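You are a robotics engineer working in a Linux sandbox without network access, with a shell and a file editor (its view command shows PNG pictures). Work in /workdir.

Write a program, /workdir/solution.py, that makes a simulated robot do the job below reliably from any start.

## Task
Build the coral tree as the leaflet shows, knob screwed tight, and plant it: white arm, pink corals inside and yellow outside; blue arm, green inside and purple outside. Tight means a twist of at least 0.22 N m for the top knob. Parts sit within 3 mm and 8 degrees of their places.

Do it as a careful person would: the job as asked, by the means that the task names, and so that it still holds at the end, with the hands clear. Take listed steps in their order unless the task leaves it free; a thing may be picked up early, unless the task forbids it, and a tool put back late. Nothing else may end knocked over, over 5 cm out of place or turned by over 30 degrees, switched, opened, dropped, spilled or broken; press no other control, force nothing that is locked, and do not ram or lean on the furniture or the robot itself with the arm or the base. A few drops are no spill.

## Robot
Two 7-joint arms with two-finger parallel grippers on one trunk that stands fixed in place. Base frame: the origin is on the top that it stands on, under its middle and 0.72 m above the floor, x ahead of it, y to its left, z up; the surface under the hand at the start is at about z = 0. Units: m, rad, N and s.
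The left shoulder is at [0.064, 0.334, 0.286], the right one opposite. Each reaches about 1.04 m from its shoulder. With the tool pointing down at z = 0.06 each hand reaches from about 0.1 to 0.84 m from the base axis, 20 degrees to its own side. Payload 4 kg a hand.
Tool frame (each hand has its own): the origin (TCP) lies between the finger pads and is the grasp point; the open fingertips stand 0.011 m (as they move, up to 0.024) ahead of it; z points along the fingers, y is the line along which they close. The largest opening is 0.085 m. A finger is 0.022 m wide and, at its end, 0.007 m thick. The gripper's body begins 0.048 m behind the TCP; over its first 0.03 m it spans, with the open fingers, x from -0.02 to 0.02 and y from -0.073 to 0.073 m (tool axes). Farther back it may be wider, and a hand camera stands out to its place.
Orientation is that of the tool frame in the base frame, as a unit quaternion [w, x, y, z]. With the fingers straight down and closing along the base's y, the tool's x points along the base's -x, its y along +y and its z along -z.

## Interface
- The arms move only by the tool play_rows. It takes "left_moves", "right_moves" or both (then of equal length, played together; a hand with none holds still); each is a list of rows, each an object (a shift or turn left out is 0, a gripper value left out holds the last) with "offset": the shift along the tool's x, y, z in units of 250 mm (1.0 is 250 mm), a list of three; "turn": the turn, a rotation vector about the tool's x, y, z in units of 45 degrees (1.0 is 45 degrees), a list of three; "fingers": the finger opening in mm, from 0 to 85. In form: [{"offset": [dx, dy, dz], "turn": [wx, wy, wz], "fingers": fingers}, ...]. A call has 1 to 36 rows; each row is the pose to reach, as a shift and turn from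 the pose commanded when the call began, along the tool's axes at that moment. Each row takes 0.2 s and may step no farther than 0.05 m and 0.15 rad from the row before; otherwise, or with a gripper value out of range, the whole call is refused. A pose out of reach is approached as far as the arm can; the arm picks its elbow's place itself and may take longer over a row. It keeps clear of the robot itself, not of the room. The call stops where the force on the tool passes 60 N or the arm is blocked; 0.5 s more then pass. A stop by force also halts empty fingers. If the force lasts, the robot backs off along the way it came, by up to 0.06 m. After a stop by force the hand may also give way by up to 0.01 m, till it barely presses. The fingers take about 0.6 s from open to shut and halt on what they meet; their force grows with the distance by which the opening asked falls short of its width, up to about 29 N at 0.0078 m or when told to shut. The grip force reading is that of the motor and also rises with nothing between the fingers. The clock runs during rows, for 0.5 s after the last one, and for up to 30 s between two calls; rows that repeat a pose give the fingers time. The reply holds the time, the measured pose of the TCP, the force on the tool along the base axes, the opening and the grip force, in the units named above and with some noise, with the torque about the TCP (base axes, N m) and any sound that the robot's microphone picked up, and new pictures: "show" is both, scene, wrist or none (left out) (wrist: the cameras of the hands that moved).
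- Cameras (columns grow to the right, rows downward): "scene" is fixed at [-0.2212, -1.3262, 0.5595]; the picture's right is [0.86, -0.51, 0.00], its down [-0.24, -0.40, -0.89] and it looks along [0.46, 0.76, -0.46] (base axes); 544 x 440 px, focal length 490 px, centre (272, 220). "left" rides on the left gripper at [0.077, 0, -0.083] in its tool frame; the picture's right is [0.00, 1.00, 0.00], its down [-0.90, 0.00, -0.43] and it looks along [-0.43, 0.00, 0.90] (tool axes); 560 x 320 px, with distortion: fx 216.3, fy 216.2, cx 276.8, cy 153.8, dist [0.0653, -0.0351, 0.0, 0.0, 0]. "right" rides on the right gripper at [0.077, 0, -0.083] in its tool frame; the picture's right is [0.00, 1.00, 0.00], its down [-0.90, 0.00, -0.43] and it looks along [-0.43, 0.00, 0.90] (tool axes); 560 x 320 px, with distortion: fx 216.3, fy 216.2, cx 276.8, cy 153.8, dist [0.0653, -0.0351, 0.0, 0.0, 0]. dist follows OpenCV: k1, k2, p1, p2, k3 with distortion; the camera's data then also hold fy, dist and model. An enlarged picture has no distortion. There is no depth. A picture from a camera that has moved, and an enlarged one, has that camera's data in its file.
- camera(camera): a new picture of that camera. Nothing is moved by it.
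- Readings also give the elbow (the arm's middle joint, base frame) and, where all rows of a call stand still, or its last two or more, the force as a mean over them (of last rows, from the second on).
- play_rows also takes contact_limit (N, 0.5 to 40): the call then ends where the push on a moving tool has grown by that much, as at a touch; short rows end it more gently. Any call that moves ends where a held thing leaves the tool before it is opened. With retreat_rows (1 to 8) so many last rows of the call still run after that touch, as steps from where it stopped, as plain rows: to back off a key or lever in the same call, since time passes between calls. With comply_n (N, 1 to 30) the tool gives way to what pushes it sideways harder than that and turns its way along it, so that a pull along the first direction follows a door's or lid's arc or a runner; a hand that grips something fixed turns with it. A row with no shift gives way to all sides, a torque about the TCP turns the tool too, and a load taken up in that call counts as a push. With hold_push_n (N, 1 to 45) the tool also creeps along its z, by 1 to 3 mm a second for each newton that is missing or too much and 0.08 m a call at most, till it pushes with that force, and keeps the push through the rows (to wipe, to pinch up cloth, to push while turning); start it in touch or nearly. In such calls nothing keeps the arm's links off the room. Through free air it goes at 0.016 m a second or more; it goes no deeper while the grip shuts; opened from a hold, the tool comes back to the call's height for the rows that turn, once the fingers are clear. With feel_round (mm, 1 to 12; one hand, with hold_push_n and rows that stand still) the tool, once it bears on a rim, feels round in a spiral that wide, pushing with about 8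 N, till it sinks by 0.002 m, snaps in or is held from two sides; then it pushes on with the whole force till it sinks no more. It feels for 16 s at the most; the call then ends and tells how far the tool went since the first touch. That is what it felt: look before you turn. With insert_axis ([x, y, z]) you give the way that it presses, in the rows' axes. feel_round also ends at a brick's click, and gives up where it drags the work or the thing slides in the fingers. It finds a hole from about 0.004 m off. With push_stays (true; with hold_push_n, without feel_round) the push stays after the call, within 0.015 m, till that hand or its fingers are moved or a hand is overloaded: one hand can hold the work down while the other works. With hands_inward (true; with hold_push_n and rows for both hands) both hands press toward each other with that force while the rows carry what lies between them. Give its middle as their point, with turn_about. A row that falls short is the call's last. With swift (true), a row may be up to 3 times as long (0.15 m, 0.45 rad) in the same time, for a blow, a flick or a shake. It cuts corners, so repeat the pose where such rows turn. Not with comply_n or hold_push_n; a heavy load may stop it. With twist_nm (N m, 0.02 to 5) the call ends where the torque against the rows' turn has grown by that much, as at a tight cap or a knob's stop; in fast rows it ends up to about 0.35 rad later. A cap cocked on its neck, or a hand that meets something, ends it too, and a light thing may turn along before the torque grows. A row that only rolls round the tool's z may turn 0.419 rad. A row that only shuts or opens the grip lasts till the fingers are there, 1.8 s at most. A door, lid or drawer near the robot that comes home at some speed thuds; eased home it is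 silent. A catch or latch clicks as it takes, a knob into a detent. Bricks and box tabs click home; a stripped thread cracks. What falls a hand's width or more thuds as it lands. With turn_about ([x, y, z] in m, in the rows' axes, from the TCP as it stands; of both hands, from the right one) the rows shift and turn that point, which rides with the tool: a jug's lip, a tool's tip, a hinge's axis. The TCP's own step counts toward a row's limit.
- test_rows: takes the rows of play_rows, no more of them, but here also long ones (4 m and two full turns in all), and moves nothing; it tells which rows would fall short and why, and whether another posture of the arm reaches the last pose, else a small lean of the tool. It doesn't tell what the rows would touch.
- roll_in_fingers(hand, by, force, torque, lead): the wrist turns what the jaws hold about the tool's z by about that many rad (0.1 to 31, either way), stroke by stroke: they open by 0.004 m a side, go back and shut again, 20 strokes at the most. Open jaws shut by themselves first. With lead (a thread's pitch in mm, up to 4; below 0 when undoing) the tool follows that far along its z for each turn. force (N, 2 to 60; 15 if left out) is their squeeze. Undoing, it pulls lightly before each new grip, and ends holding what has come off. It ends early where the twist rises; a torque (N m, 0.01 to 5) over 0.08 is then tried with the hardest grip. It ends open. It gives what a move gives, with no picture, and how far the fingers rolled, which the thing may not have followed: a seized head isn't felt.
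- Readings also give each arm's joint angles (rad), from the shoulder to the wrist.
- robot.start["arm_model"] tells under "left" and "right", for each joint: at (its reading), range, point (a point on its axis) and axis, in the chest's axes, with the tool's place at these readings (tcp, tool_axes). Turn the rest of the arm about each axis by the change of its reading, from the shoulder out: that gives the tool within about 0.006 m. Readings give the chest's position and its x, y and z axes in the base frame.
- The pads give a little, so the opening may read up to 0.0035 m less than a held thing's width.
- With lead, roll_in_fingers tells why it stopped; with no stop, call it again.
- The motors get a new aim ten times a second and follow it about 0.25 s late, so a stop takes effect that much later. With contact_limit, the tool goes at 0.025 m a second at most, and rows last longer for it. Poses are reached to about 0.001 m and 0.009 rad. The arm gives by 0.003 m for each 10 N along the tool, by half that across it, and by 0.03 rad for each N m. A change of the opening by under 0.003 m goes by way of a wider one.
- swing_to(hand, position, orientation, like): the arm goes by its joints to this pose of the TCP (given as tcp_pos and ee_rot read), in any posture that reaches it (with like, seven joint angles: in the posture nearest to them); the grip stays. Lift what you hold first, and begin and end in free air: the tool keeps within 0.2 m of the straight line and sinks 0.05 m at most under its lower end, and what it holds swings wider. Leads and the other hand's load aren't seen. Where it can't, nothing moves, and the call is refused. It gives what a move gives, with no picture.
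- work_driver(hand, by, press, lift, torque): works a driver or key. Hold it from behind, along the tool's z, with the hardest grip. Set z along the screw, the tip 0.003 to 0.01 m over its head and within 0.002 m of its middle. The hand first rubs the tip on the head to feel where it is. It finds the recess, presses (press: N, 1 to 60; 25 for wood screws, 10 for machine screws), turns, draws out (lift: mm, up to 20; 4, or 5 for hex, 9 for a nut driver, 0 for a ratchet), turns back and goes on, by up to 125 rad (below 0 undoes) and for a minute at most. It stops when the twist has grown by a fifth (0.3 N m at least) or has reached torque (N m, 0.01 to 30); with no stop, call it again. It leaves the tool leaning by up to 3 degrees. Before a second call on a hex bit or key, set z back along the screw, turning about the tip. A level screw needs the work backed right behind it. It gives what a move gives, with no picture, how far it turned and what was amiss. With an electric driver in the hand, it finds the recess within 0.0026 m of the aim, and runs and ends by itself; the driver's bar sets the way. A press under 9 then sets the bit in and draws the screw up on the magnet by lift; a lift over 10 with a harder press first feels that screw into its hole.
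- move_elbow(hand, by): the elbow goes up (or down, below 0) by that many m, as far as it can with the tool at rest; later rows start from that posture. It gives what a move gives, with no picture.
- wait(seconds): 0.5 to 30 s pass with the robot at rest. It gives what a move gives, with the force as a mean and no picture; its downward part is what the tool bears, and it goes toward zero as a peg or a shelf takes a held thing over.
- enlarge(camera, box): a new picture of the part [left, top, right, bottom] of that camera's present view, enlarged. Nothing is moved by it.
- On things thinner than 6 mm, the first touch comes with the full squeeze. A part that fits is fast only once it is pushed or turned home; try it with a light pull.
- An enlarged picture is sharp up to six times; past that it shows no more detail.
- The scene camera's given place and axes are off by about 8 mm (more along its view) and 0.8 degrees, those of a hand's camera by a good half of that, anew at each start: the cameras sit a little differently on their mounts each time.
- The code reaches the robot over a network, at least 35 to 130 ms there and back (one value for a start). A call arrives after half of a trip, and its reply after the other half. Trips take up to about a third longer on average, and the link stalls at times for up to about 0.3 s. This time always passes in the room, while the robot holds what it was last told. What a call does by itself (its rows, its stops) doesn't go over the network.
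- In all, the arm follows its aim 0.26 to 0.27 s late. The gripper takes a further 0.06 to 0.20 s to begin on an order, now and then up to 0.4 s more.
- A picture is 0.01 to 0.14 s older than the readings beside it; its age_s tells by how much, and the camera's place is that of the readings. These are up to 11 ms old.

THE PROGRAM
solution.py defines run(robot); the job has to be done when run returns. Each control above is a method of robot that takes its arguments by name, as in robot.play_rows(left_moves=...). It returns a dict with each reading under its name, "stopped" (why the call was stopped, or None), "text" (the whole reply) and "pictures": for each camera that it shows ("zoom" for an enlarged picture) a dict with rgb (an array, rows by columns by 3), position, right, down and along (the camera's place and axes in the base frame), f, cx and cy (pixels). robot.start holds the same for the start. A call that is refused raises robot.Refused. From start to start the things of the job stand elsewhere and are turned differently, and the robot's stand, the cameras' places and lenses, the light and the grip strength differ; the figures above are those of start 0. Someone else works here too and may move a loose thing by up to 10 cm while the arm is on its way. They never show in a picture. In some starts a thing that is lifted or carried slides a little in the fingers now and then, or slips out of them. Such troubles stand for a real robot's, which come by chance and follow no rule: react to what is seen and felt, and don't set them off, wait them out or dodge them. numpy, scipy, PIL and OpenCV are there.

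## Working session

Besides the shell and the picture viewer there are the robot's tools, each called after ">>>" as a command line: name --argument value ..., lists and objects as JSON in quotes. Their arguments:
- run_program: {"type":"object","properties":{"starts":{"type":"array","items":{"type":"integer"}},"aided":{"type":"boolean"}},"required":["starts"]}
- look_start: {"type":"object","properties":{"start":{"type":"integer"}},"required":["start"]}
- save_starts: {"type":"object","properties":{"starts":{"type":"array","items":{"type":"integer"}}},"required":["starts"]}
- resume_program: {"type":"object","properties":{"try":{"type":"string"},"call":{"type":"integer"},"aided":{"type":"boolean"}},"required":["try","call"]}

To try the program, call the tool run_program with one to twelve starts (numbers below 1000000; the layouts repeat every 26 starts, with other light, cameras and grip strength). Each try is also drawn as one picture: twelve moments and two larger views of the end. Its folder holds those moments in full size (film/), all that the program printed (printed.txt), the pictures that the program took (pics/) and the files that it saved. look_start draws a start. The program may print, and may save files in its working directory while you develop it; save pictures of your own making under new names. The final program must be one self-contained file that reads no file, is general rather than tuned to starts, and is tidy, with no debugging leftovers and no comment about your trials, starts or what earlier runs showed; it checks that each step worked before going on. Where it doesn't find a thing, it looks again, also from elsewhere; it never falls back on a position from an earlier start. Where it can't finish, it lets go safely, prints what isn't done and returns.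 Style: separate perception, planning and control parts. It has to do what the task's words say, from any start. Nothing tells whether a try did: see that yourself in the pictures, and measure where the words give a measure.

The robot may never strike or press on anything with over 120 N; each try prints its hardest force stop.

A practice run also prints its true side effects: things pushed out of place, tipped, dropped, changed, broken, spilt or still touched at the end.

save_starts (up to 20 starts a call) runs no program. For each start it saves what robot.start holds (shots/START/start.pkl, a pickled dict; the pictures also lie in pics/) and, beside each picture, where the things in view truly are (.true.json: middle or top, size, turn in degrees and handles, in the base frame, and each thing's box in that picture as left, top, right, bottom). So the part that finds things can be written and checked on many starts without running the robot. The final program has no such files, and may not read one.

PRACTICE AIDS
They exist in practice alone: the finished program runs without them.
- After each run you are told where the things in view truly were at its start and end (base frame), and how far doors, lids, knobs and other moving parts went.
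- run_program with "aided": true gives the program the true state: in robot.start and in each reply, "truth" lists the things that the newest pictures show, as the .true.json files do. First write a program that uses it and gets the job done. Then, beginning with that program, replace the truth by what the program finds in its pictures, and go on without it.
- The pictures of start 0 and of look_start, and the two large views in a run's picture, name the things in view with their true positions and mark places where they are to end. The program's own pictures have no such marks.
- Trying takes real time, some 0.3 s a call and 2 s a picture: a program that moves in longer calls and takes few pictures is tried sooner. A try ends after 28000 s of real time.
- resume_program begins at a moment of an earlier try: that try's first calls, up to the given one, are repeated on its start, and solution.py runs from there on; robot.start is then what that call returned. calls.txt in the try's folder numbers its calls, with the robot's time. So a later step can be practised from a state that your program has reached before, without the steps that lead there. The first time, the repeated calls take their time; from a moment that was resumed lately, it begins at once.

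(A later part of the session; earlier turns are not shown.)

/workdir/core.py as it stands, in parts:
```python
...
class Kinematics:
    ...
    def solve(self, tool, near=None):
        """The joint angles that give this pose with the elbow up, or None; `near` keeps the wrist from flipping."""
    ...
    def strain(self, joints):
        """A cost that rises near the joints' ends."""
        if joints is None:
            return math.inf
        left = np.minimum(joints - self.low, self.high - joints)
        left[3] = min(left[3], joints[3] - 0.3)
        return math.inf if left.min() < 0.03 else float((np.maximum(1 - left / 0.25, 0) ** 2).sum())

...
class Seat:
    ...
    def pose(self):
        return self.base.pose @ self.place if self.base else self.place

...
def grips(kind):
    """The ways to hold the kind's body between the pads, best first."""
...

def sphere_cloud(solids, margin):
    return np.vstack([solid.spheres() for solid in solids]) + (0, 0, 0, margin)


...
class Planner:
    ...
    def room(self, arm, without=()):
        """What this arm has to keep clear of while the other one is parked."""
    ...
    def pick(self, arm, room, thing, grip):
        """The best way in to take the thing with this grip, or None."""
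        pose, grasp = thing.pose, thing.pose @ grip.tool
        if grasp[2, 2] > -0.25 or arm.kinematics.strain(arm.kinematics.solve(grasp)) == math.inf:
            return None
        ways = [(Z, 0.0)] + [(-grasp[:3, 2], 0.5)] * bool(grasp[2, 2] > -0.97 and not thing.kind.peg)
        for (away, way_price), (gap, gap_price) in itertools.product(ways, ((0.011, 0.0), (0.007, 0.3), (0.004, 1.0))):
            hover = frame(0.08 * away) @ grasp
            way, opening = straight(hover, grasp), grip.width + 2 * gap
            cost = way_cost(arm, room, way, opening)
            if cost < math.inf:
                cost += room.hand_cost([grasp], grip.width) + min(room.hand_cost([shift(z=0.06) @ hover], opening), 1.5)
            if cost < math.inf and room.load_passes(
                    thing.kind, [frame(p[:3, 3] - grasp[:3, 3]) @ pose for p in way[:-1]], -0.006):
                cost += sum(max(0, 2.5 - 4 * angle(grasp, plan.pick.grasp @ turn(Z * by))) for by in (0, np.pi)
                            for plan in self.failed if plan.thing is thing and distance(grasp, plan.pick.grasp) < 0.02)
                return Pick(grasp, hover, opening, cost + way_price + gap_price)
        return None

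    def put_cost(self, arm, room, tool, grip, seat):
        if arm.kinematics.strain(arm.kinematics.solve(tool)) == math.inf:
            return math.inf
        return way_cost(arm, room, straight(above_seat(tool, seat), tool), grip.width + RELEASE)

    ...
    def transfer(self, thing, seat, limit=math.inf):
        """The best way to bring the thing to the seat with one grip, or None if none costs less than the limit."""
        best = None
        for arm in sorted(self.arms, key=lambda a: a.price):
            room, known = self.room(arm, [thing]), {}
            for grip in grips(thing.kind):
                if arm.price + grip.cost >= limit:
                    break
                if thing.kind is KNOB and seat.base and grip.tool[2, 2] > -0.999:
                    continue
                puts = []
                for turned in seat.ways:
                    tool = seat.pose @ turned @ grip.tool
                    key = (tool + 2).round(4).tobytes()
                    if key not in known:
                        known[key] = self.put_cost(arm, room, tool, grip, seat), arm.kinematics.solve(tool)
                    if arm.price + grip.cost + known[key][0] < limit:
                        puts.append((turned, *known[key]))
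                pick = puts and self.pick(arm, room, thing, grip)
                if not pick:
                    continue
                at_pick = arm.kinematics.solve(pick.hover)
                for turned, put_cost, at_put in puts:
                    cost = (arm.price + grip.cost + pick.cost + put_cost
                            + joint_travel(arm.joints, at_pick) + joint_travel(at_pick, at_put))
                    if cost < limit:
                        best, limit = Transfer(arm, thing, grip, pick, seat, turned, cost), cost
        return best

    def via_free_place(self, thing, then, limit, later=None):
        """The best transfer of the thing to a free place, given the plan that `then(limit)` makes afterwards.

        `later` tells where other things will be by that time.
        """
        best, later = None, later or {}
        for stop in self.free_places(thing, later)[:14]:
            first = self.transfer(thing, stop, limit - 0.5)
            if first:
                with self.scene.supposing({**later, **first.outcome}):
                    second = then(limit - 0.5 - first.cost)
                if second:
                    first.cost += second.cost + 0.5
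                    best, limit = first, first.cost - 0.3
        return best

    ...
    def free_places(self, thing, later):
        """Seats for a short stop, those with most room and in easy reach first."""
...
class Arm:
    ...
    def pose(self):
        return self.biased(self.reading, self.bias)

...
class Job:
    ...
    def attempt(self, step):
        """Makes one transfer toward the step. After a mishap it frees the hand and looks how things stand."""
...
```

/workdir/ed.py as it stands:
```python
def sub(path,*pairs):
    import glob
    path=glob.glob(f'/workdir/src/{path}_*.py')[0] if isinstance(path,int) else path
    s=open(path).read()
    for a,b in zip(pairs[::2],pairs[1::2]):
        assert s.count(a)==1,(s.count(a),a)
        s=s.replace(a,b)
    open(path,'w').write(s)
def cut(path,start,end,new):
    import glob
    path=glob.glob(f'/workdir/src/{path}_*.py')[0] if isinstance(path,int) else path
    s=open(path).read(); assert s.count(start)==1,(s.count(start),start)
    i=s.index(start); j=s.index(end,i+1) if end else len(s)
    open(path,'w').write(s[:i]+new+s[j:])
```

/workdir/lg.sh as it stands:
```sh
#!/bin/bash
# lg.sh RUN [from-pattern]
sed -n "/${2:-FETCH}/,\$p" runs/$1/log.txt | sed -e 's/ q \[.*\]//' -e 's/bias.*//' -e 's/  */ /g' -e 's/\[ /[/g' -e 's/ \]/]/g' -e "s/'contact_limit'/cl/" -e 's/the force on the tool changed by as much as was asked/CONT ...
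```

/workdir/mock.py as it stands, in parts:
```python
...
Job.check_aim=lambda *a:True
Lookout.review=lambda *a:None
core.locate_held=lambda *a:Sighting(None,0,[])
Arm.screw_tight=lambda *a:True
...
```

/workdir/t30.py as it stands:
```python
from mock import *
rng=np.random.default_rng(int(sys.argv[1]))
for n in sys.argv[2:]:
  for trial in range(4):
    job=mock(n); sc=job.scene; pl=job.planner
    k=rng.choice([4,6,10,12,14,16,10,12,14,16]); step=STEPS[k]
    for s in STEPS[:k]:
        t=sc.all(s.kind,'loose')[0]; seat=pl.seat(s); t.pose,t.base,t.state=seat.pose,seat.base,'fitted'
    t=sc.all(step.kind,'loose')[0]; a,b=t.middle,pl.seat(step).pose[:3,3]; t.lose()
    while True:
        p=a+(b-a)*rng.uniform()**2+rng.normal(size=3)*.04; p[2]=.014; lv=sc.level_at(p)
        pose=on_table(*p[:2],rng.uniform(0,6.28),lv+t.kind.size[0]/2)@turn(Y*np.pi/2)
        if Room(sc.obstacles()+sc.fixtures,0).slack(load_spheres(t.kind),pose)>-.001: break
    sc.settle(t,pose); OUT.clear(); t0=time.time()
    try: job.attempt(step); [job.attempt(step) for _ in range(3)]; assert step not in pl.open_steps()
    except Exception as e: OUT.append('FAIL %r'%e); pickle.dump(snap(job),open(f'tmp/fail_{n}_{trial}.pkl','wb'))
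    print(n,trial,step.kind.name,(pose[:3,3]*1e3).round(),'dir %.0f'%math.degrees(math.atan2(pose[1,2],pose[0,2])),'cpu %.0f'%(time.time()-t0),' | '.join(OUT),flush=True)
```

View /workdir/tmp/a.png

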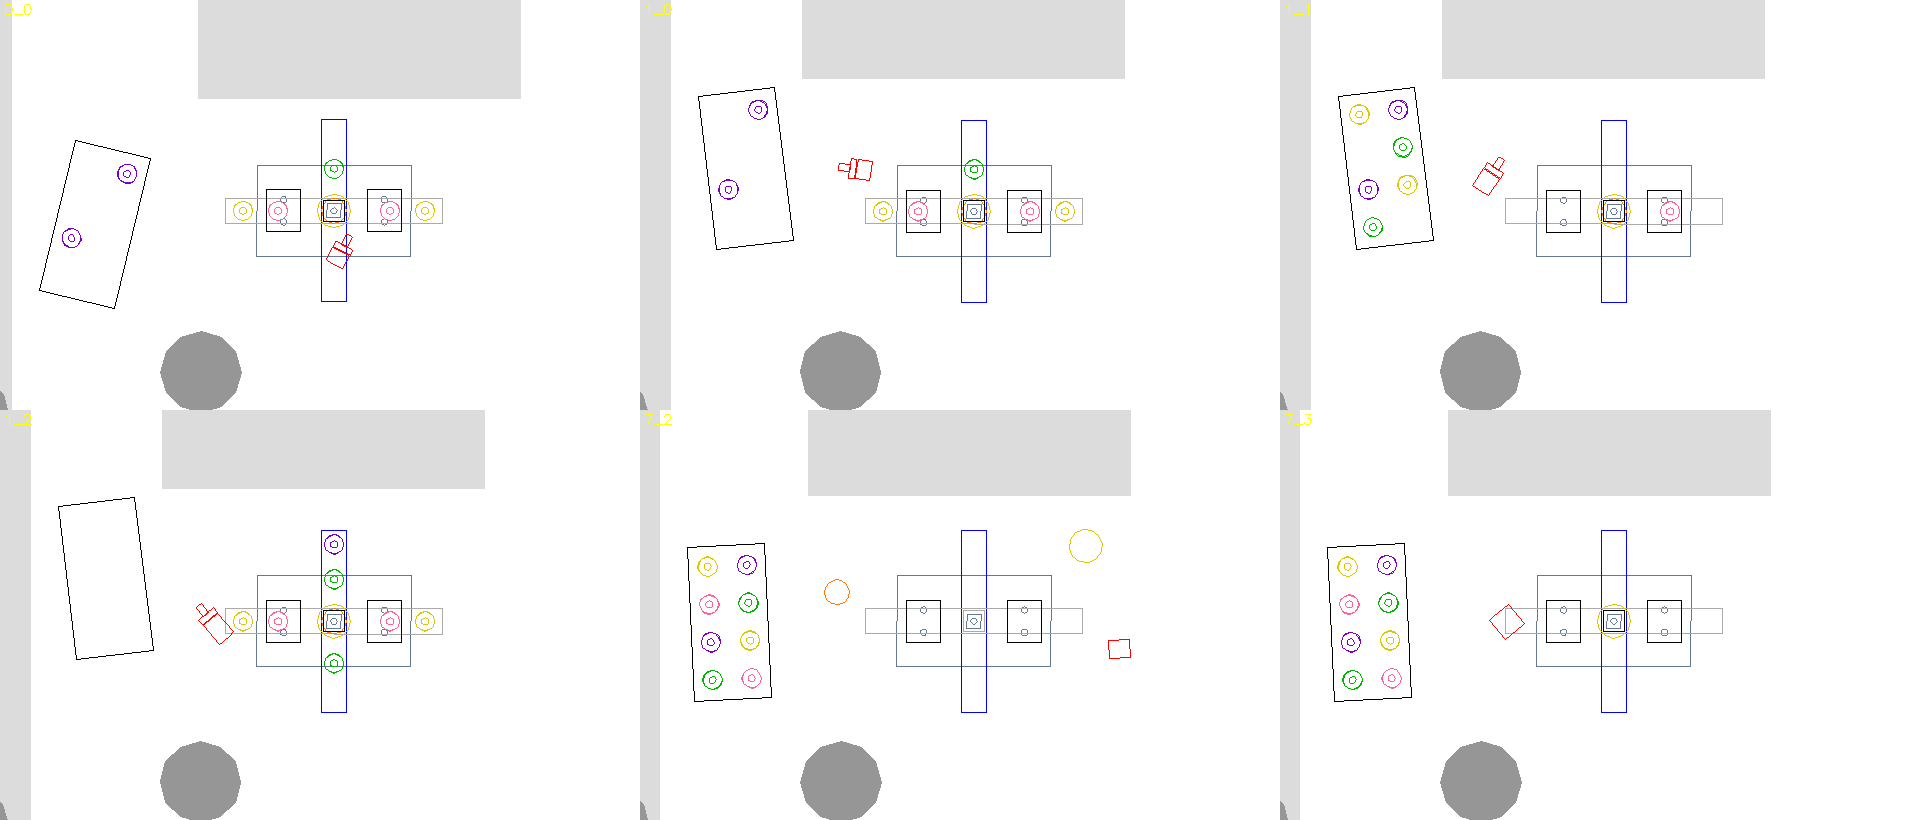

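```bash
cd /workdir && python - <<'E'
from ed import *
sub(5,'''        if grasp[2, 2] > -0.25 or arm.kinematics.strain(arm.kinematics.solve(grasp)) == math.inf:''','''        if arm.kinematics.strain(arm.kinematics.solve(grasp)) == math.inf:''',
'''def sphere_cloud(''','''def grips_from_above(thing):
    """Those grips that have the fingers point downward and close on the level."""
    return [grip for grip in grips(thing.kind)
            if thing.pose[2] @ grip.tool[:, 2] < -0.25 and abs(thing.pose[2] @ grip.tool[:, 1]) < 0.2]


def sphere_cloud(''','''            for grip in grips(thing.kind):
                if arm.price''','''            for grip in grips_from_above(thing):
                if arm.price''',
'''    def put_cost(''','''    def can_pick(self, thing):
        rooms = {arm: self.room(arm, [thing]) for arm in self.arms}
        return any(self.pick(arm, rooms[arm], thing, grip) for grip in grips_from_above(thing) for arm in self.arms)

    def put_cost(''',
'''        for stop in self.free_places(thing, later)[:14]:''','''        for stop in self.free_places(thing, later)[:14] if self.can_pick(thing) else ():''')
sub('mock.py',"Lookout.review=lambda *a:None\n","Lookout.review=lambda *a:[]\nLookout.trace=lambda s,t:t.pose\n")
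sub('t30.py',"try: job.attempt(step); [job.attempt(step) for _ in range(3)]","try: [job.attempt(step) for _ in range(4)]")
E
python build.py logx.py; rm tmp/fail*; (timeout 560 python t30.py 1 0 3 5 8 > tmp/a.txt & timeout 560 python t30.py 2 4 7 10 12 > tmp/b.txt; wait); cat tmp/a.txt tmp/b.txt
```

```text
0 0 green coral [ 240. -535.   26.] dir 152 cpu 1 FAIL Mishap('no hand can bring the green coral to its place')
0 1 purple coral [ 201. -260.   14.] dir 163 cpu 4 pur*RELAY:l t-90 o-12 g7 c11.7 | FAIL AssertionError(('unreachable', '[ 360.3 -320.6  106.6] yaw -91.8 lean 180.0', None))
0 2 purple coral [ 208. -216.   36.] dir 101 cpu 3 pur:r t-48 o-14 g11 c4.0
0 3 short collar [ 336. -804.   15.] dir -165 cpu 0 sho:r t-48 o12 g11 c2.9
3 0 purple coral [313. 132.  14.] dir 165 cpu 5 pur:r t-53 o-14 g4 c5.4
3 1 pink coral [285.  34.  14.] dir 53 cpu 6 pin:l t-48 o-14 g11 c5.2
3 2 purple coral [284.  40.  14.] dir 69 cpu 4 pur:r t62 o-15 g11 c5.6
3 3 green coral [256. 288.  14.] dir 170 cpu 6 gre*RELAY:r t-90 o-12 g11 c9.0 | gre:r t-48 o-14 g11 c3.2
5 0 pink coral [ 290. -297.   14.] dir 9 cpu 6 yel*RELAY:r t-0 o-0 g11 c7.7 | pin:r t62 o-15 g11 c5.5
5 1 pink coral [ 312. -290.   14.] dir 23 cpu 8 pin*RELAY:r t90 o-12 g11 c8.9 | pin:r t48 o-14 g11 c3.2
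5 2 yellow coral [ 333. -343.   14.] dir 155 cpu 3 FAIL Mishap('no hand can bring the yellow coral to its place')
5 3 green coral [ 298. -146.   36.] dir 135 cpu 3 gre:r t-53 o-14 g11 c5.4
8 0 long collar [ 91. -43.  15.] dir -99 cpu 5 lon*RELAY:l t70 o0 g11 c7.5 | lon:l t-53 o0 g11 c1.8
8 1 green coral [295. 417.  36.] dir 73 cpu 7 gre*RELAY:l t-90 o-12 g11 c11.7 | gre:l t-48 o-14 g11 c2.9
8 2 green coral [212. 119.  42.] dir -112 cpu 2 FAIL Mishap('no hand can bring the green coral to its place')
8 3 pink coral [255. 154.  14.] dir 10 cpu 3 FAIL Mishap('no hand can bring the pink coral to its place')
4 0 green coral [206. 121.  14.] dir -98 cpu 5 gre:r t70 o-15 g11 c8.3
4 1 pink coral [243. 200.  36.] dir -158 cpu 2 pin:r t-38 o-7 g11 c2.3
4 2 pink coral [252.  50.  14.] dir -176 cpu 4 pin:r t70 o-15 g11 c6.0
4 3 short collar [ 225. -269.   15.] dir -42 cpu 1 FAIL Mishap('no hand can bring the short collar to its place')
7 0 purple coral [ 241. -418.   26.] dir -146 cpu 0 FAIL Mishap('no hand can bring the purple coral to its place')
7 1 pink coral [ 279. -354.   14.] dir -62 cpu 2 FAIL Mishap('no hand can bring the pink coral to its place')
7 2 green coral [ 313. -362.   14.] dir 36 cpu 1 gre:r t48 o-14 g11 c3.5
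7 3 green coral [ 357. -255.   14.] dir -59 cpu 0 gre:r t-48 o-14 g11 c3.0
10 0 green coral [ 376. -139.   26.] dir 71 cpu 2 FAIL Mishap('no hand can bring the green coral to its place')
10 1 yellow coral [347. 153.  36.] dir -60 cpu 4 gre*RELAY:r t-0 o-0 g11 c4.2 | yel:r t-48 o-14 g11 c3.0
10 2 yellow coral [317.  69.  14.] dir -13 cpu 8 yel:r t90 o-12 g11 c6.8
10 3 long collar [ 362. -200.   27.] dir 4 cpu 1 lon:r t62 o-14 g11 c2.0
12 0 pink coral [ 291. -203.   36.] dir 164 cpu 2 pin:l t-22 o-3 g11 c3.6
12 1 green coral [ 294. -393.   14.] dir 19 cpu 1 FAIL Mishap('no hand can bring the green coral to its place')
12 2 yellow coral [ 385. -211.   36.] dir -75 cpu 3 gre*RELAY:r t-12 o-2 g11 c4.4 | yel:r t-48 o-14 g11 c2.9
12 3 purple coral [ 243. -316.   14.] dir 38 cpu 4 pur:l t-48 o-14 g11 c5.8
```

>>> run_program --starts '[13,15,16,19,20,21]' --aided true

```text
start 13: the program ran to its end; ended at 1157 s after 441 calls; force stops 0; side effects: none; picture: runs/023_start13/film.png
truly, at the start (base frame, m): ballast weight middle [0.164, -0.316, 0.008], turned -68.0 degrees; ballast weight middle [0.397, -0.326, 0.008], turned -84.0 degrees; white arm middle [0.233, -0.905, 0.006], turned 11.0 degrees; long collar middle [0.12, -0.686, 0.025], turned -122.0 degrees; blue arm middle [0.346, -0.805, 0.006], turned -2.0 degrees; short collar middle [0.266, -0.74, 0.013], turned -102.0 degrees; number tag middle [0.409, -0.691, 0.004], turned -103.0 degrees; pink coral middle [0.094, -0.223, 0.033], turned -72.0 degrees; pink coral middle [0.18, -0.137, 0.033], turned -22.0 degrees; yellow coral middle [0.231, -0.121, 0.041], turned -72.0 degrees; yellow coral middle [0.145, -0.207, 0.041], turned -22.0 degrees; green coral middle [0.197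, -0.19, 0.029], turned -22.0 degrees; purple coral middle [0.128, -0.154, 0.037], turned -72.0 degrees; purple coral middle [0.248, -0.174, 0.037], turned -22.0 degrees; top knob middle [0.295, -0.311, 0.018], turned -110.0 degrees; leaflet middle [0.562, -0.509, 0.133], turned -92.0 degrees
truly, at the end (base frame, m): ballast weight middle [0.29, -0.449, 0.02], turned -90.0 degrees; ballast weight middle [0.29, -0.594, 0.02], turned -90.0 degrees; long collar middle [0.29, -0.521, 0.099], turned 0.0 degrees; white arm middle [0.29, -0.521, 0.068], turned 90.0 degrees; long collar middle [0.29, -0.521, 0.037], turned 0.0 degrees; blue arm middle [0.29, -0.521, 0.13], turned 0.0 degrees; short collar middle [0.29, -0.521, 0.148], turned -90.0 degrees; number tag middle [0.29, -0.521, 0.165], turned -91.0 degrees; pink coral middle [0.291, -0.441, 0.083], turned 1.0 degrees; pink coral middle [0.29, -0.601, 0.083], turned -138.0 degrees; yellow coral middle [0.29, -0.651, 0.091], turned 150.0 degrees; yellow coral middle [0.291, -0.391, 0.091], turned -29.0 degrees; green coral middle [0.231, -0.521, 0.141], turned 0.0 degrees; green coral middle [0.351, -0.522, 0.141], turned -60.0 degrees; purple coral middle [0.18, -0.521, 0.148], turned 105.0 degrees; purple coral middle [0.4, -0.521, 0.148], turned -73.0 degrees
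The coral tree is built, tight and planted.
sim 1157 s, real 1267 s, 441 calls, 76 pictures

start 15: the program ran to its end; ended at 414 s after 147 calls; force stops 0; side effects: none; picture: runs/023_start15/film.png
truly, at the start (base frame, m): ballast weight middle [0.207, -0.328, 0.008], turned -104.0 degrees; ballast weight middle [0.41, -0.384, 0.008], turned -123.0 degrees; long collar middle [0.227, -0.671, 0.025], turned -93.0 degrees; white arm middle [0.369, -0.916, 0.006], turned -9.0 degrees; long collar middle [0.326, -0.675, 0.025], turned -84.0 degrees; blue arm middle [0.303, -0.811, 0.006], turned -9.0 degrees; short collar middle [0.307, -0.725, 0.013], turned -94.0 degrees; number tag middle [0.422, -0.71, 0.004], turned -77.0 degrees; pink coral middle [0.293, -0.17, 0.033], turned -101.0 degrees; pink coral middle [0.41, -0.136, 0.033], turned -51.0 degrees; yellow coral middle [0.463, -0.147, 0.041], turned -101.0 degrees; yellow coral middle [0.346, -0.181, 0.041], turned -51.0 degrees; green coral middle [0.304, -0.115, 0.029], turned -101.0 degrees; green coral middle [0.399, -0.191, 0.029], turned -51.0 degrees; purple coral middle [0.357, -0.126, 0.037], turned -101.0 degrees; purple coral middle [0.452, -0.202, 0.037], turned -51.0 degrees
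truly, at the end (base frame, m): ballast weight middle [0.285, -0.589, 0.02], turned 90.0 degrees; ballast weight middle [0.337, -0.457, 0.02], turned 135.0 degrees; long collar middle [0.227, -0.671, 0.025], turned -93.0 degrees; white arm middle [0.369, -0.916, 0.006], turned -9.0 degrees; long collar middle [0.326, -0.675, 0.025], turned -84.0 degrees; blue arm middle [0.303, -0.811, 0.006], turned -9.0 degrees; short collar middle [0.307, -0.725, 0.013], turned -94.0 degrees; number tag middle [0.422, -0.71, 0.004], turned -77.0 degrees; pink coral middle [0.293, -0.17, 0.033], turned -101.0 degrees; pink coral middle [0.41, -0.136, 0.033], turned -51.0 degrees; yellow coral middle [0.463, -0.147, 0.041], turned -101.0 degrees; yellow coral middle [0.346, -0.181, 0.041], turned -51.0 degrees; green coral middle [0.304, -0.115, 0.029], turned -101.0 degrees; green coral middle [0.399, -0.191, 0.029], turned -51.0 degrees; purple coral middle [0.357, -0.126, 0.037], turned -101.0 degrees; purple coral middle [0.452, -0.202, 0.037], turned -51.0 degrees
Trying again, as the ballast weight does not go into its place.
Trying again, as the ballast weight is not between the fingers.
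Trying again, as the ballast weight has slipped out of the fingers.
Trying again, as no hand can bring the ballast weight to its place.
Trying again, as no hand can bring the ballast weight to its place.
Trying again, as no hand can bring the ballast weight to its place.
Trying again, as no hand can bring the ballast weight to its place.
Giving up, as no hand can bring the ballast weight to its place.
Not done: ballast weight, long collar, white arm, long collar, blue arm, short collar, number tag, top knob, pink coral, pink coral, yellow coral, yellow coral, green coral, green coral, purple coral, purple coral, tightening the knob.
sim 414 s, real 417 s, 147 calls, 38 pictures

start 16: the program ran to its end; ended at 2385 s after 770 calls; force stops 0; side effects: none; picture: runs/023_start16/film.png
truly, at the start (base frame, m): ballast weight middle [0.169, -0.364, 0.008], turned -80.0 degrees; ballast weight middle [0.403, -0.339, 0.008], turned -99.0 degrees; long collar middle [0.187, -0.726, 0.025], turned -102.0 degrees; white arm middle [0.34, -0.886, 0.006], turned -8.0 degrees; long collar middle [0.276, -0.692, 0.025], turned -69.0 degrees; blue arm middle [0.211, -0.797, 0.006], turned -3.0 degrees; short collar middle [0.337, -0.669, 0.013], turned -101.0 degrees; number tag middle [0.438, -0.686, 0.004], turned -88.0 degrees; pink coral middle [0.189, -0.204, 0.033], turned -96.0 degrees; pink coral middle [0.303, -0.161, 0.033], turned -46.0 degrees; yellow coral middle [0.356, -0.167, 0.041], turned -96.0 degrees; yellow coral middle [0.243, -0.211, 0.041], turned -46.0 degrees; green coral middle [0.196, -0.149, 0.029], turned -96.0 degrees; green coral middle [0.297, -0.216, 0.029], turned -46.0 degrees; purple coral middle [0.249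, -0.155, 0.037], turned -96.0 degrees; purple coral middle [0.351, -0.223, 0.037], turned -46.0 degrees
truly, at the end (base frame, m): ballast weight middle [0.286, -0.448, 0.02], turned 94.0 degrees; ballast weight middle [0.296, -0.592, 0.02], turned -86.0 degrees; long collar middle [0.187, -0.726, 0.025], turned -102.0 degrees; white arm middle [0.34, -0.886, 0.006], turned -8.0 degrees; long collar middle [0.116, -0.653, 0.015], turned 138.0 degrees; blue arm middle [0.211, -0.797, 0.006], turned -3.0 degrees; short collar middle [0.337, -0.669, 0.013], turned -101.0 degrees; number tag middle [0.438, -0.686, 0.004], turned -88.0 degrees; pink coral middle [0.189, -0.204, 0.033], turned -96.0 degrees; pink coral middle [0.303, -0.161, 0.033], turned -46.0 degrees; yellow coral middle [0.356, -0.167, 0.041], turned -96.0 degrees; yellow coral middle [0.243, -0.211, 0.041], turned -46.0 degrees; green coral middle [0.196, -0.149, 0.029], turned -96.0 degrees; green coral middle [0.297, -0.216, 0.029], turned -46.0 degrees; purple coral middle [0.249, -0.155, 0.037], turned -96.0 degrees; purple coral middle [0.351, -0.223, 0.037], turned -46.0 degrees
Trying again, as the long collar does not go into its place.
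Trying again, as the long collar has slipped out of the fingers.
Trying again, as the long collar is not to be found.
Trying again, as the long collar is not to be found.
Trying again, as the long collar is not to be found.
Trying again, as the long collar is not to be found.
Giving up, as the long collar is not to be found.
Not done: long collar, white arm, long collar, blue arm, short collar, number tag, top knob, pink coral, pink coral, yellow coral, yellow coral, green coral, green coral, purple coral, purple coral, tightening the knob.
sim 2385 s, real 2309 s, 752 calls, 197 pictures

start 19: the program ran to its end; ended at 994 s after 405 calls; force stops 0; side effects: none; picture: runs/023_start19/film.png
truly, at the start (base frame, m): ballast weight middle [0.167, -0.022, 0.008], turned -112.0 degrees; ballast weight middle [0.412, 0.029, 0.008], turned -107.0 degrees; long collar middle [0.159, -0.289, 0.025], turned -62.0 degrees; white arm middle [0.326, -0.553, 0.006], turned 2.0 degrees; long collar middle [0.284, -0.324, 0.025], turned -89.0 degrees; blue arm middle [0.402, -0.472, 0.006], turned -4.0 degrees; short collar middle [0.376, -0.379, 0.013], turned -84.0 degrees; number tag middle [0.459, -0.332, 0.004], turned -106.0 degrees; pink coral middle [0.137, 0.134, 0.033], turned -80.0 degrees; pink coral middle [0.233, 0.208, 0.033], turned -30.0 degrees; yellow coral middle [0.286, 0.218, 0.041], turned -80.0 degrees; yellow coral middle [0.19, 0.143, 0.041], turned -30.0 degrees; green coral middle [0.127, 0.189, 0.029], turned -80.0 degrees; green coral middle [0.243, 0.153, 0.029], turned -30.0 degrees; purple coral middle [0.18, 0.198, 0.037], turned -80.0 degrees; purple coral middle [0.297, 0.163, 0.037], turned -30.0 degrees
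truly, at the end (base frame, m): ballast weight middle [0.339, -0.098, 0.02], turned -90.0 degrees; ballast weight middle [0.341, -0.241, 0.02], turned -90.0 degrees; long collar middle [0.34, -0.17, 0.099], turned -179.0 degrees; white arm middle [0.34, -0.17, 0.068], turned 90.0 degrees; long collar middle [0.34, -0.17, 0.037], turned -179.0 degrees; blue arm middle [0.34, -0.17, 0.13], turned 0.0 degrees; short collar middle [0.34, -0.17, 0.148], turned -90.0 degrees; number tag middle [0.34, -0.17, 0.165], turned 0.0 degrees; pink coral middle [0.34, -0.25, 0.083], turned -165.0 degrees; pink coral middle [0.34, -0.089, 0.083], turned 32.0 degrees; yellow coral middle [0.341, -0.3, 0.091], turned 120.0 degrees; yellow coral middle [0.34, -0.04, 0.091], turned -144.0 degrees; green coral middle [0.28, -0.17, 0.141], turned -75.0 degrees; green coral middle [0.401, -0.17, 0.141], turned -44.0 degrees; purple coral middle [0.23, -0.17, 0.148], turned -117.0 degrees; purple coral middle [0.45, -0.171, 0.148], turned -72.0 degrees
The coral tree is built, tight and planted.
sim 994 s, real 1076 s, 405 calls, 66 pictures

start 20: the program ran to its end; ended at 940 s after 386 calls; force stops 0; side effects: none; picture: runs/023_start20/film.png
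truly, at the start (base frame, m): ballast weight middle [0.145, -0.042, 0.008], turned -115.0 degrees; ballast weight middle [0.411, 0.007, 0.008], turned -90.0 degrees; long collar middle [0.202, -0.324, 0.025], turned -128.0 degrees; white arm middle [0.367, -0.578, 0.006], turned 4.0 degrees; long collar middle [0.296, -0.329, 0.025], turned -72.0 degrees; blue arm middle [0.37, -0.49, 0.006], turned 10.0 degrees; short collar middle [0.358, -0.336, 0.013], turned -79.0 degrees; number tag middle [0.352, -0.401, 0.004], turned -74.0 degrees; pink coral middle [0.22, 0.153, 0.033], turned -89.0 degrees; pink coral middle [0.327, 0.212, 0.033], turned -39.0 degrees; yellow coral middle [0.38, 0.213, 0.041], turned -89.0 degrees; yellow coral middle [0.274, 0.154, 0.041], turned -39.0 degrees; green coral middle [0.219, 0.209, 0.029], turned -89.0 degrees; green coral middle [0.328, 0.156, 0.029], turned -39.0 degrees; purple coral middle [0.273, 0.21, 0.037], turned -89.0 degrees; purple coral middle [0.382, 0.157, 0.037], turned -39.0 degrees
truly, at the end (base frame, m): ballast weight middle [0.34, -0.097, 0.02], turned -91.0 degrees; ballast weight middle [0.339, -0.242, 0.02], turned -90.0 degrees; long collar middle [0.339, -0.169, 0.099], turned 179.0 degrees; white arm middle [0.339, -0.169, 0.068], turned 89.0 degrees; long collar middle [0.339, -0.169, 0.037], turned 0.0 degrees; blue arm middle [0.339, -0.169, 0.13], turned -1.0 degrees; short collar middle [0.34, -0.169, 0.148], turned -91.0 degrees; number tag middle [0.34, -0.169, 0.165], turned -1.0 degrees; pink coral middle [0.337, -0.249, 0.083], turned -17.0 degrees; pink coral middle [0.341, -0.089, 0.083], turned 28.0 degrees; yellow coral middle [0.338, -0.3, 0.091], turned 120.0 degrees; yellow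 coral middle [0.341, -0.039, 0.091], turned -159.0 degrees; green coral middle [0.4, -0.17, 0.141], turned -106.0 degrees; green coral middle [0.28, -0.169, 0.141], turned -45.0 degrees; purple coral middle [0.449, -0.17, 0.148], turned -120.0 degrees; purple coral middle [0.229, -0.168, 0.148], turned -52.0 degrees
The coral tree is built, tight and planted.
sim 940 s, real 1034 s, 386 calls, 65 pictures

start 21: the program ran to its end; ended at 1184 s after 471 calls; force stops 0; side effects: none; picture: runs/023_start21/film.png
truly, at the start (base frame, m): ballast weight middle [0.393, 0.065, 0.008], turned -116.0 degrees; long collar middle [0.17, -0.301, 0.025], turned -72.0 degrees; white arm middle [0.195, -0.518, 0.006], turned 3.0 degrees; long collar middle [0.311, -0.268, 0.025], turned -104.0 degrees; blue arm middle [0.263, -0.407, 0.006], turned -3.0 degrees; short collar middle [0.251, -0.305, 0.013], turned -68.0 degrees; number tag middle [0.399, -0.286, 0.004], turned -85.0 degrees; pink coral middle [0.33, 0.219, 0.033], turned -104.0 degrees; pink coral middle [0.448, 0.246, 0.033], turned -54.0 degrees; yellow coral middle [0.5, 0.233, 0.041], turned -104.0 degrees; yellow coral middle [0.382, 0.205, 0.041], turned -54.0 degrees; green coral middle [0.344, 0.273, 0.029], turned -104.0 degrees; green coral middle [0.434, 0.192, 0.029], turned -54.0 degrees; purple coral middle [0.396, 0.259, 0.037], turned -104.0 degrees; purple coral middle [0.487, 0.178, 0.037], turned -54.0 degrees; top knob middle [0.178, 0.003, 0.018], turned -61.0 degrees
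truly, at the end (base frame, m): ballast weight middle [0.291, -0.048, 0.02], turned -90.0 degrees; ballast weight middle [0.29, -0.192, 0.02], turned -90.0 degrees; long collar middle [0.29, -0.12, 0.099], turned 0.0 degrees; white arm middle [0.29, -0.12, 0.068], turned 90.0 degrees; long collar middle [0.29, -0.12, 0.037], turned -1.0 degrees; blue arm middle [0.29, -0.12, 0.13], turned 0.0 degrees; short collar middle [0.29, -0.12, 0.148], turned 0.0 degrees; number tag middle [0.29, -0.12, 0.165], turned -90.0 degrees; pink coral middle [0.291, -0.04, 0.083], turned -17.0 degrees; pink coral middle [0.289, -0.2, 0.083], turned -116.0 degrees; yellow coral middle [0.289, -0.25, 0.091], turned 104.0 degrees; yellow coral middle [0.291, 0.011, 0.091], turned 150.0 degrees; green coral middle [0.231, -0.12, 0.141], turned -105.0 degrees; green coral middle [0.351, -0.121, 0.141], turned -45.0 degrees; purple coral middle [0.179, -0.12, 0.148], turned -149.0 degrees; purple coral middle [0.4, -0.121, 0.148], turned -103.0 degrees
Trying again, as the blue arm has slipped out of the fingers.
Trying again, as the short collar is not between the fingers.
The coral tree is built, tight and planted.
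sim 1184 s, real 1255 s, 471 calls, 87 pictures
```

```bash
cd /workdir; ./lg.sh 023_start15 FETCH 190 | grep -v -E "swing|pic " | sed -e 's/err \[[^]]*\] //' -e 's/ M \[[^]]*\]//' | sed -n '18,100p'
```

```text
 126.1 seen long collar sight1 q 0.94 sight 1.00 col 1.00 d [1.8 0.29 0.] tool [1.28 -1.16 0.59] rot [-0.19 -0. 0.42]
 126.1 seen long collar sight1 q 0.93 sight 1.00 col 1.00 d [1.77 0.16 0.] tool [1.31 -1.03 0.61] rot [-0.01 -0. 0.02]
 126.1 seen short collar sight1 q 0.86 sight 0.92 col 0.89 d [1.32 0.77 0.] tool [0.68 -1.33 0.31] rot [-0.12 -0. 0.26]
 126.1 reviewed [('stand', '[292.7 -481.9 0.] yaw 90.3'), ('blue arm', '[303.9 -811.1 0.] yaw 171.1'), ('white arm', '[369.7 -915.6 0.] yaw 171.1'), ('tray', '[379. -158.1 0.] yaw 168.9')]
 126.1 !! deliver Mishap('the ballast weight does not go into its place')
 137.9 play 7 #40 r [341.9 -459.8 82.9] yaw -44.9 lean 168.3 F [0.1 0.4 -4.7] op 60.0 
 139.0 play 2 #42 r [341.5 -459.6 82.9] yaw -45.1 lean 168.1 F [0.4 0.9 -5.5] op 60.0 
 141.5 play 10 {cl: 8} #43 r [341.3 -459. 35.] yaw -45.1 lean 168.1 F [-0.5 0. -4.5] op 60.0 
 142.7 play 6 {cl: 8} #44 r [341.5 -459.1 34.9] yaw -45.0 lean 168.1 F [-0.5 -0.5 -2.2] op 60.0 stopped in row 3 (right hand): CONTACT; the commanded 
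 144.2 play 1 #45 r [341.9 -458.9 35.1] yaw -45.0 lean 168.1 F [0.2 -0.2 -0.5] op 71.6 
 145.6 play 4 #46 r [342.1 -459.3 55.4] yaw -45.1 lean 168.2 F [-1. 0.2 1.2] op 71.6 
 146.9 play 4 #47 r [342.1 -459.1 115.3] yaw -45.1 lean 168.2 F [0.5 -0.2 -0.5] op 71.6 
 148.9 play 6 #48 r [341.3 -459.5 275.3] yaw -45.2 lean 168.2 F [0.1 0.2 -0.4] op 71.6 
 156.7 play 4 #50 r [356.9 -426.6 158.3] yaw -120.0 lean 155.0 F [-0.6 -1.1 0.] op 71.6 
 158.3 play 4 #52 r [356. -425.4 278.3] yaw -120.1 lean 155.2 F [0.6 -0.2 -0.4] op 71.6 
 173.1 play 4 #54 r [322.3 -486.7 158.6] yaw 59.9 lean 155.1 F [-0.5 0.4 -1.2] op 71.6 
 173.1 seen ballast weight sight2 q 0.44 sight 1.00 col 1.00 d [-1.91 1.08 0.] tool [0.02 2.2 0.] rot [-0.03 0. 0.06]
 173.1 reviewed [('stand', '[292.7 -481.9 0.] yaw 90.3'), ('blue arm', '[303.9 -811.1 0.] yaw 171.1'), ('white arm', '[369.7 -915.6 0.] yaw 171.1'), ('tray', '[379. -158.1 0.] yaw 168.9')]
 173.1 candidates stand 0.0s []
 174.9 play 5 #56 r [321. -487. 279.2] yaw 59.8 lean 155.2 F [-0.2 -0.2 0.6] op 71.6 
 176.4 candidates stand 1.3s [(0.86, '[284.3 -517.7 0.] yaw 90.3'), (0.48, '[284.6 -581.2 0.] yaw 90.1'), (0.38, '[284. -466.6 0.] yaw 90.4')]
 180.6 play 2 #60 r [284.1 -551.9 241.1] yaw 90.0 lean 155.0 F [-0.2 -0.2 -0.3] op 71.6 
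 182.0 play 3 #62 r [284.1 -551.9 281.2] yaw 90.1 lean 155.1 F [-0.4 -0.5 1.] op 71.6 
 196.2 play 2 #64 r [283.9 -482.7 240.3] yaw -89.8 lean 155.0 F [0.6 -0.8 0.3] op 71.6 
 196.2 candidates stand 2.4s [(0.83, '[285. -518.2 0.] yaw 90.2'), (0.43, '[285.3 -582.1 0.] yaw 90.4'), (0.31, '[284.7 -453.2 0.] yaw 90.1')]
 196.2 FETCH ballast weight right tilt -22 off 4 gap 11 cost 2.79 (pick 0.80) from [208.4 -329. 0.] yaw -13.5 lean 0.0 to [120. -697.4 0.] yaw -15.0 lean 0.0
 204.8 play 1 #66 r [284. -482. 240.5] yaw -89.7 lean 155.0 F [-0.2 0.7 -0.2] op 70.1 
 210.6 seen ballast weight sight1 q 0.84 sight 1.00 col 0.98 d [1.26 2.07 0.] tool [0.68 -2.31 -0.28] rot [0.08 -0. 0.21]
 211.7 play 2 #69 r [213.6 -327.9 105.6] yaw -13.7 lean 157.9 F [-0.1 -0.9 0.5] op 70.1 
 215.7 play 17 {cl: 5} #70 r [214. -328.2 25.7] yaw -13.7 lean 157.9 F [0. 1.2 0.6] op 70.1 
 215.7 seen ballast weight is_at_hand q 0.02 sight 1.00 col 0.00 d [-3.24 0.06 0.] tool [-2.93 0.7 1.2] rot [-0.08 0. -0.21]
 216.5 play 1 #72 r [213.7 -328.1 25.3] yaw -13.7 lean 157.8 F [0. -0.5 1.2] op 70.1 
 218.3 play 6 #73 r [213.7 -327.5 105.3] yaw -13.7 lean 157.8 F [0. 0.3 -0.2] op 70.1 
 218.3 !! fetch Mishap('the ballast weight is not between the fingers')
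 244.1 seen top knob sight2 q 0.72 sight 1.00 col 0.80 d [1.3 -0.69 0.] tool [-1.13 0.78 -0.53] rot [-2.19 0.02 4.7]
 244.1 seen ballast weight sight2 q 0.00 sight 1.00 col 0.00 d [0. 0. 0.] tool [0. 0. 0.] rot [-0. 0. 0.]
 244.1 LOST ballast weight
 244.1 seen ballast weight sight1 q 0.72 sight 0.63 col 1.00 d [1.44 -6.84 0.] tool [6.2 -1.41 2.9] rot [-0. -0. 0.01]
 244.1 reviewed [('stand', '[285. -518.2 0.] yaw 90.2'), ('blue arm', '[303.9 -811.1 0.] yaw 171.1'), ('white arm', '[369.7 -915.6 0.] yaw 171.1'), ('tray', '[379. -158.1 0.] yaw 168.9')]
 244.1 candidates ballast weight 0.0s []
 245.9 play 4 #78 r [270. -292. 271.7] yaw -89.6 lean 154.9 F [0.8 -0.2 -0.4] op 70.1 
 247.6 candidates ballast weight 1.0s [(0.95, '[194.1 -238.1 0.] yaw 163.4'), (0.36, '[317.6 -425.6 12.] yaw 14.8')]
 252.3 play 4 #82 r [194.1 -203.3 158.2] yaw -90.2 lean 154.9 F [0. -0.2 -0.2] op 70.1 
 253.9 play 4 #84 r [193.5 -203.8 279.] yaw -90.2 lean 155.1 F [-0.4 0.4 -0.1] op 70.1 
 270.8 play 4 #86 r [272.3 -268.4 151.6] yaw 120.1 lean 154.8 F [0.2 -0.8 0.] op 70.1 
 270.8 candidates ballast weight 4.6s [(0.6, '[192.2 -237.8 0.] yaw 163.9')]
 270.8 FETCH ballast weight right tilt -22 off 0 gap 11 cost 1.59 (pick 0.50) from [192.2 -237.8 0.] yaw -16.1 lean 0.0 to [285.2 -590.2 12.] yaw -179.8 lean 0.0
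 274.8 play 1 #88 r [272. -268.8 151.4] yaw 120.1 lean 154.9 F [0.1 0.1 -0.4] op 83.1 
 282.8 seen ballast weight sight1 q 0.80 sight 1.00 col 0.99 d [0.26 1.53 0.] tool [1.43 -0.17 -0.58] rot [0.12 0. 0.29]
 283.9 play 2 #91 r [194.2 -233. 103.5] yaw 73.6 lean 157.9 F [0.3 -0.3 0.9] op 83.1 
 287.9 play 17 {cl: 5} #92 r [193.9 -233.2 22.6] yaw 73.6 lean 157.8 F [-0.5 0.1 0.7] op 83.1 
 287.9 seen ballast weight is_at_hand q 0.66 sight 1.00 col 0.95 d [-0.29 1.46 0.] tool [1.22 -0.69 -0.5] rot [0. 0. 0.01]
 289.7 play 1 #94 r [193.9 -233.2 23.3] yaw 73.8 lean 157.9 F [1.1 0.5 0.2] op 59.9 
 290.9 play 3 #95 r [193.7 -233.3 43.7] yaw 73.8 lean 157.9 F [0.8 -0.7 -4.9] op 59.9 
 292.0 play 3 #96 r [193.4 -233.6 103.7] yaw 73.8 lean 157.9 F [-0.2 1. -5.3] op 59.9 
 294.3 text: ['stopped (right hand): the held thing left the tool; the commanded pose is now the measured one']
 294.3 LOST ballast weight
 295.5 play 1 #98 r [230.9 -244.1 116.8] yaw 52.8 lean 158.2 F [-0.3 -0.3 0.2] op 60.5 
 295.5 DROP #98 r [230.9 -244.1 116.8] yaw 52.8 lean 158.2 F [-0.3 -0.3 0.2] op 60.5 None
 295.5 !! deliver Mishap('the ballast weight has slipped out of the fingers')
 295.5 candidates ballast weight 0.0s []
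 297.5 play 6 #99 r [230. -243.1 278.] yaw 52.9 lean 158.3 F [0.2 0. 0.2] op 60.5 
 306.3 candidates ballast weight 0.9s [(0.95, '[195.6 -238.5 0.] yaw 161.9'), (0.48, '[212.3 -244.2 0.] yaw 161.8'), (0.34, '[318.4 -422.4 12.] yaw 9.4')]
 310.2 play 4 #103 r [195.4 -204.6 157.9] yaw -89.9 lean 154.7 F [-0.1 -0.2 -0.2] op 60.5 
 311.9 play 4 #105 r [195.3 -204.2 277.9] yaw -89.8 lean 155.1 F [-0.1 0.1 -0.3] op 60.5 
 328.8 play 4 #107 r [272.5 -268.7 149.8] yaw 119.6 lean 154.8 F [-0.2 0. -0.2] op 60.5 
 328.8 candidates ballast weight 3.2s [(0.56, '[195.9 -238.3 0.] yaw 161.9')]
 328.8 FETCH ballast weight right tilt -22 off 4 gap 11 cost 2.71 (pick 0.68) from [195.9 -238.3 0.] yaw -18.1 lean 0.0 to [120. -637.4 0.] yaw -120.0 lean 0.0
 337.9 play 1 #109 r [272.9 -268.8 150.] yaw 119.7 lean 155.0 F [-0.5 0.1 -0.5] op 70.7 
 347.2 seen ballast weight sight1 q 0.84 sight 1.00 col 0.95 d [0.51 0.99 0.] tool [0.17 -1.1 -0.06] rot [0.07 0. 0.18]
 348.2 play 2 #112 r [200.8 -238.7 105.9] yaw -18.4 lean 158.1 F [0.9 0.4 0.9] op 70.7 
 352.2 play 17 {cl: 5} #113 r [200.8 -239. 25.3] yaw -18.4 lean 158.0 F [-0.2 1.2 -0.3] op 70.7 
 352.2 seen ballast weight is_at_hand q 0.66 sight 1.00 col 0.96 d [1.17 0.41 0.] tool [0.91 -0.76 -0.36] rot [0.33 0. 0.83]
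 354.0 play 1 #115 r [200.9 -238.6 25.6] yaw -18.5 lean 158.1 F [-0.4 -0.1 1.] op 48.0 
 355.1 play 3 #116 r [200.4 -239. 45.8] yaw -18.4 lean 158.1 F [-0.3 0.4 -3.7] op 48.0 
 356.3 play 3 #117 r [200.6 -238.5 105.6] yaw -18.1 lean 157.9 F [0.2 0.6 -4.5] op 48.0 
 357.5 play 2 #118 r [200.6 -239. 145.5] yaw -18.3 lean 158.0 F [0.6 0.1 -4.3] op 48.0 
 364.9 play 8 #120 r [117.1 -640.3 85.8] yaw -120.0 lean 158.0 F [-0.4 0. -4.6] op 48.0 
 365.9 play 2 #122 r [117.8 -641. 86.1] yaw -120.0 lean 158.0 F [0.6 -0.3 -4.8] op 48.0 
 368.5 play 10 {cl: 8} #123 r [117.7 -641.3 37.7] yaw -120.0 lean 158.0 F [-0.5 0.3 -4.3] op 48.0 
 369.3 play 1 {cl: 8} #124 r [117.5 -641.2 37.7] yaw -120.0 lean 158.0 F [-0.1 -0.7 -5.2] op 48.0 
 371.1 play 6 {cl: 8} #125 r [117.8 -641.5 26.] yaw -120.0 lean 158.0 F [1.3 -0.3 -5.3] op 48.0 
 372.2 play 1 #126 r [117.9 -641.6 26.2] yaw -120.0 lean 158.0 F [-0.1 -0.6 0.] op 60.1 
```

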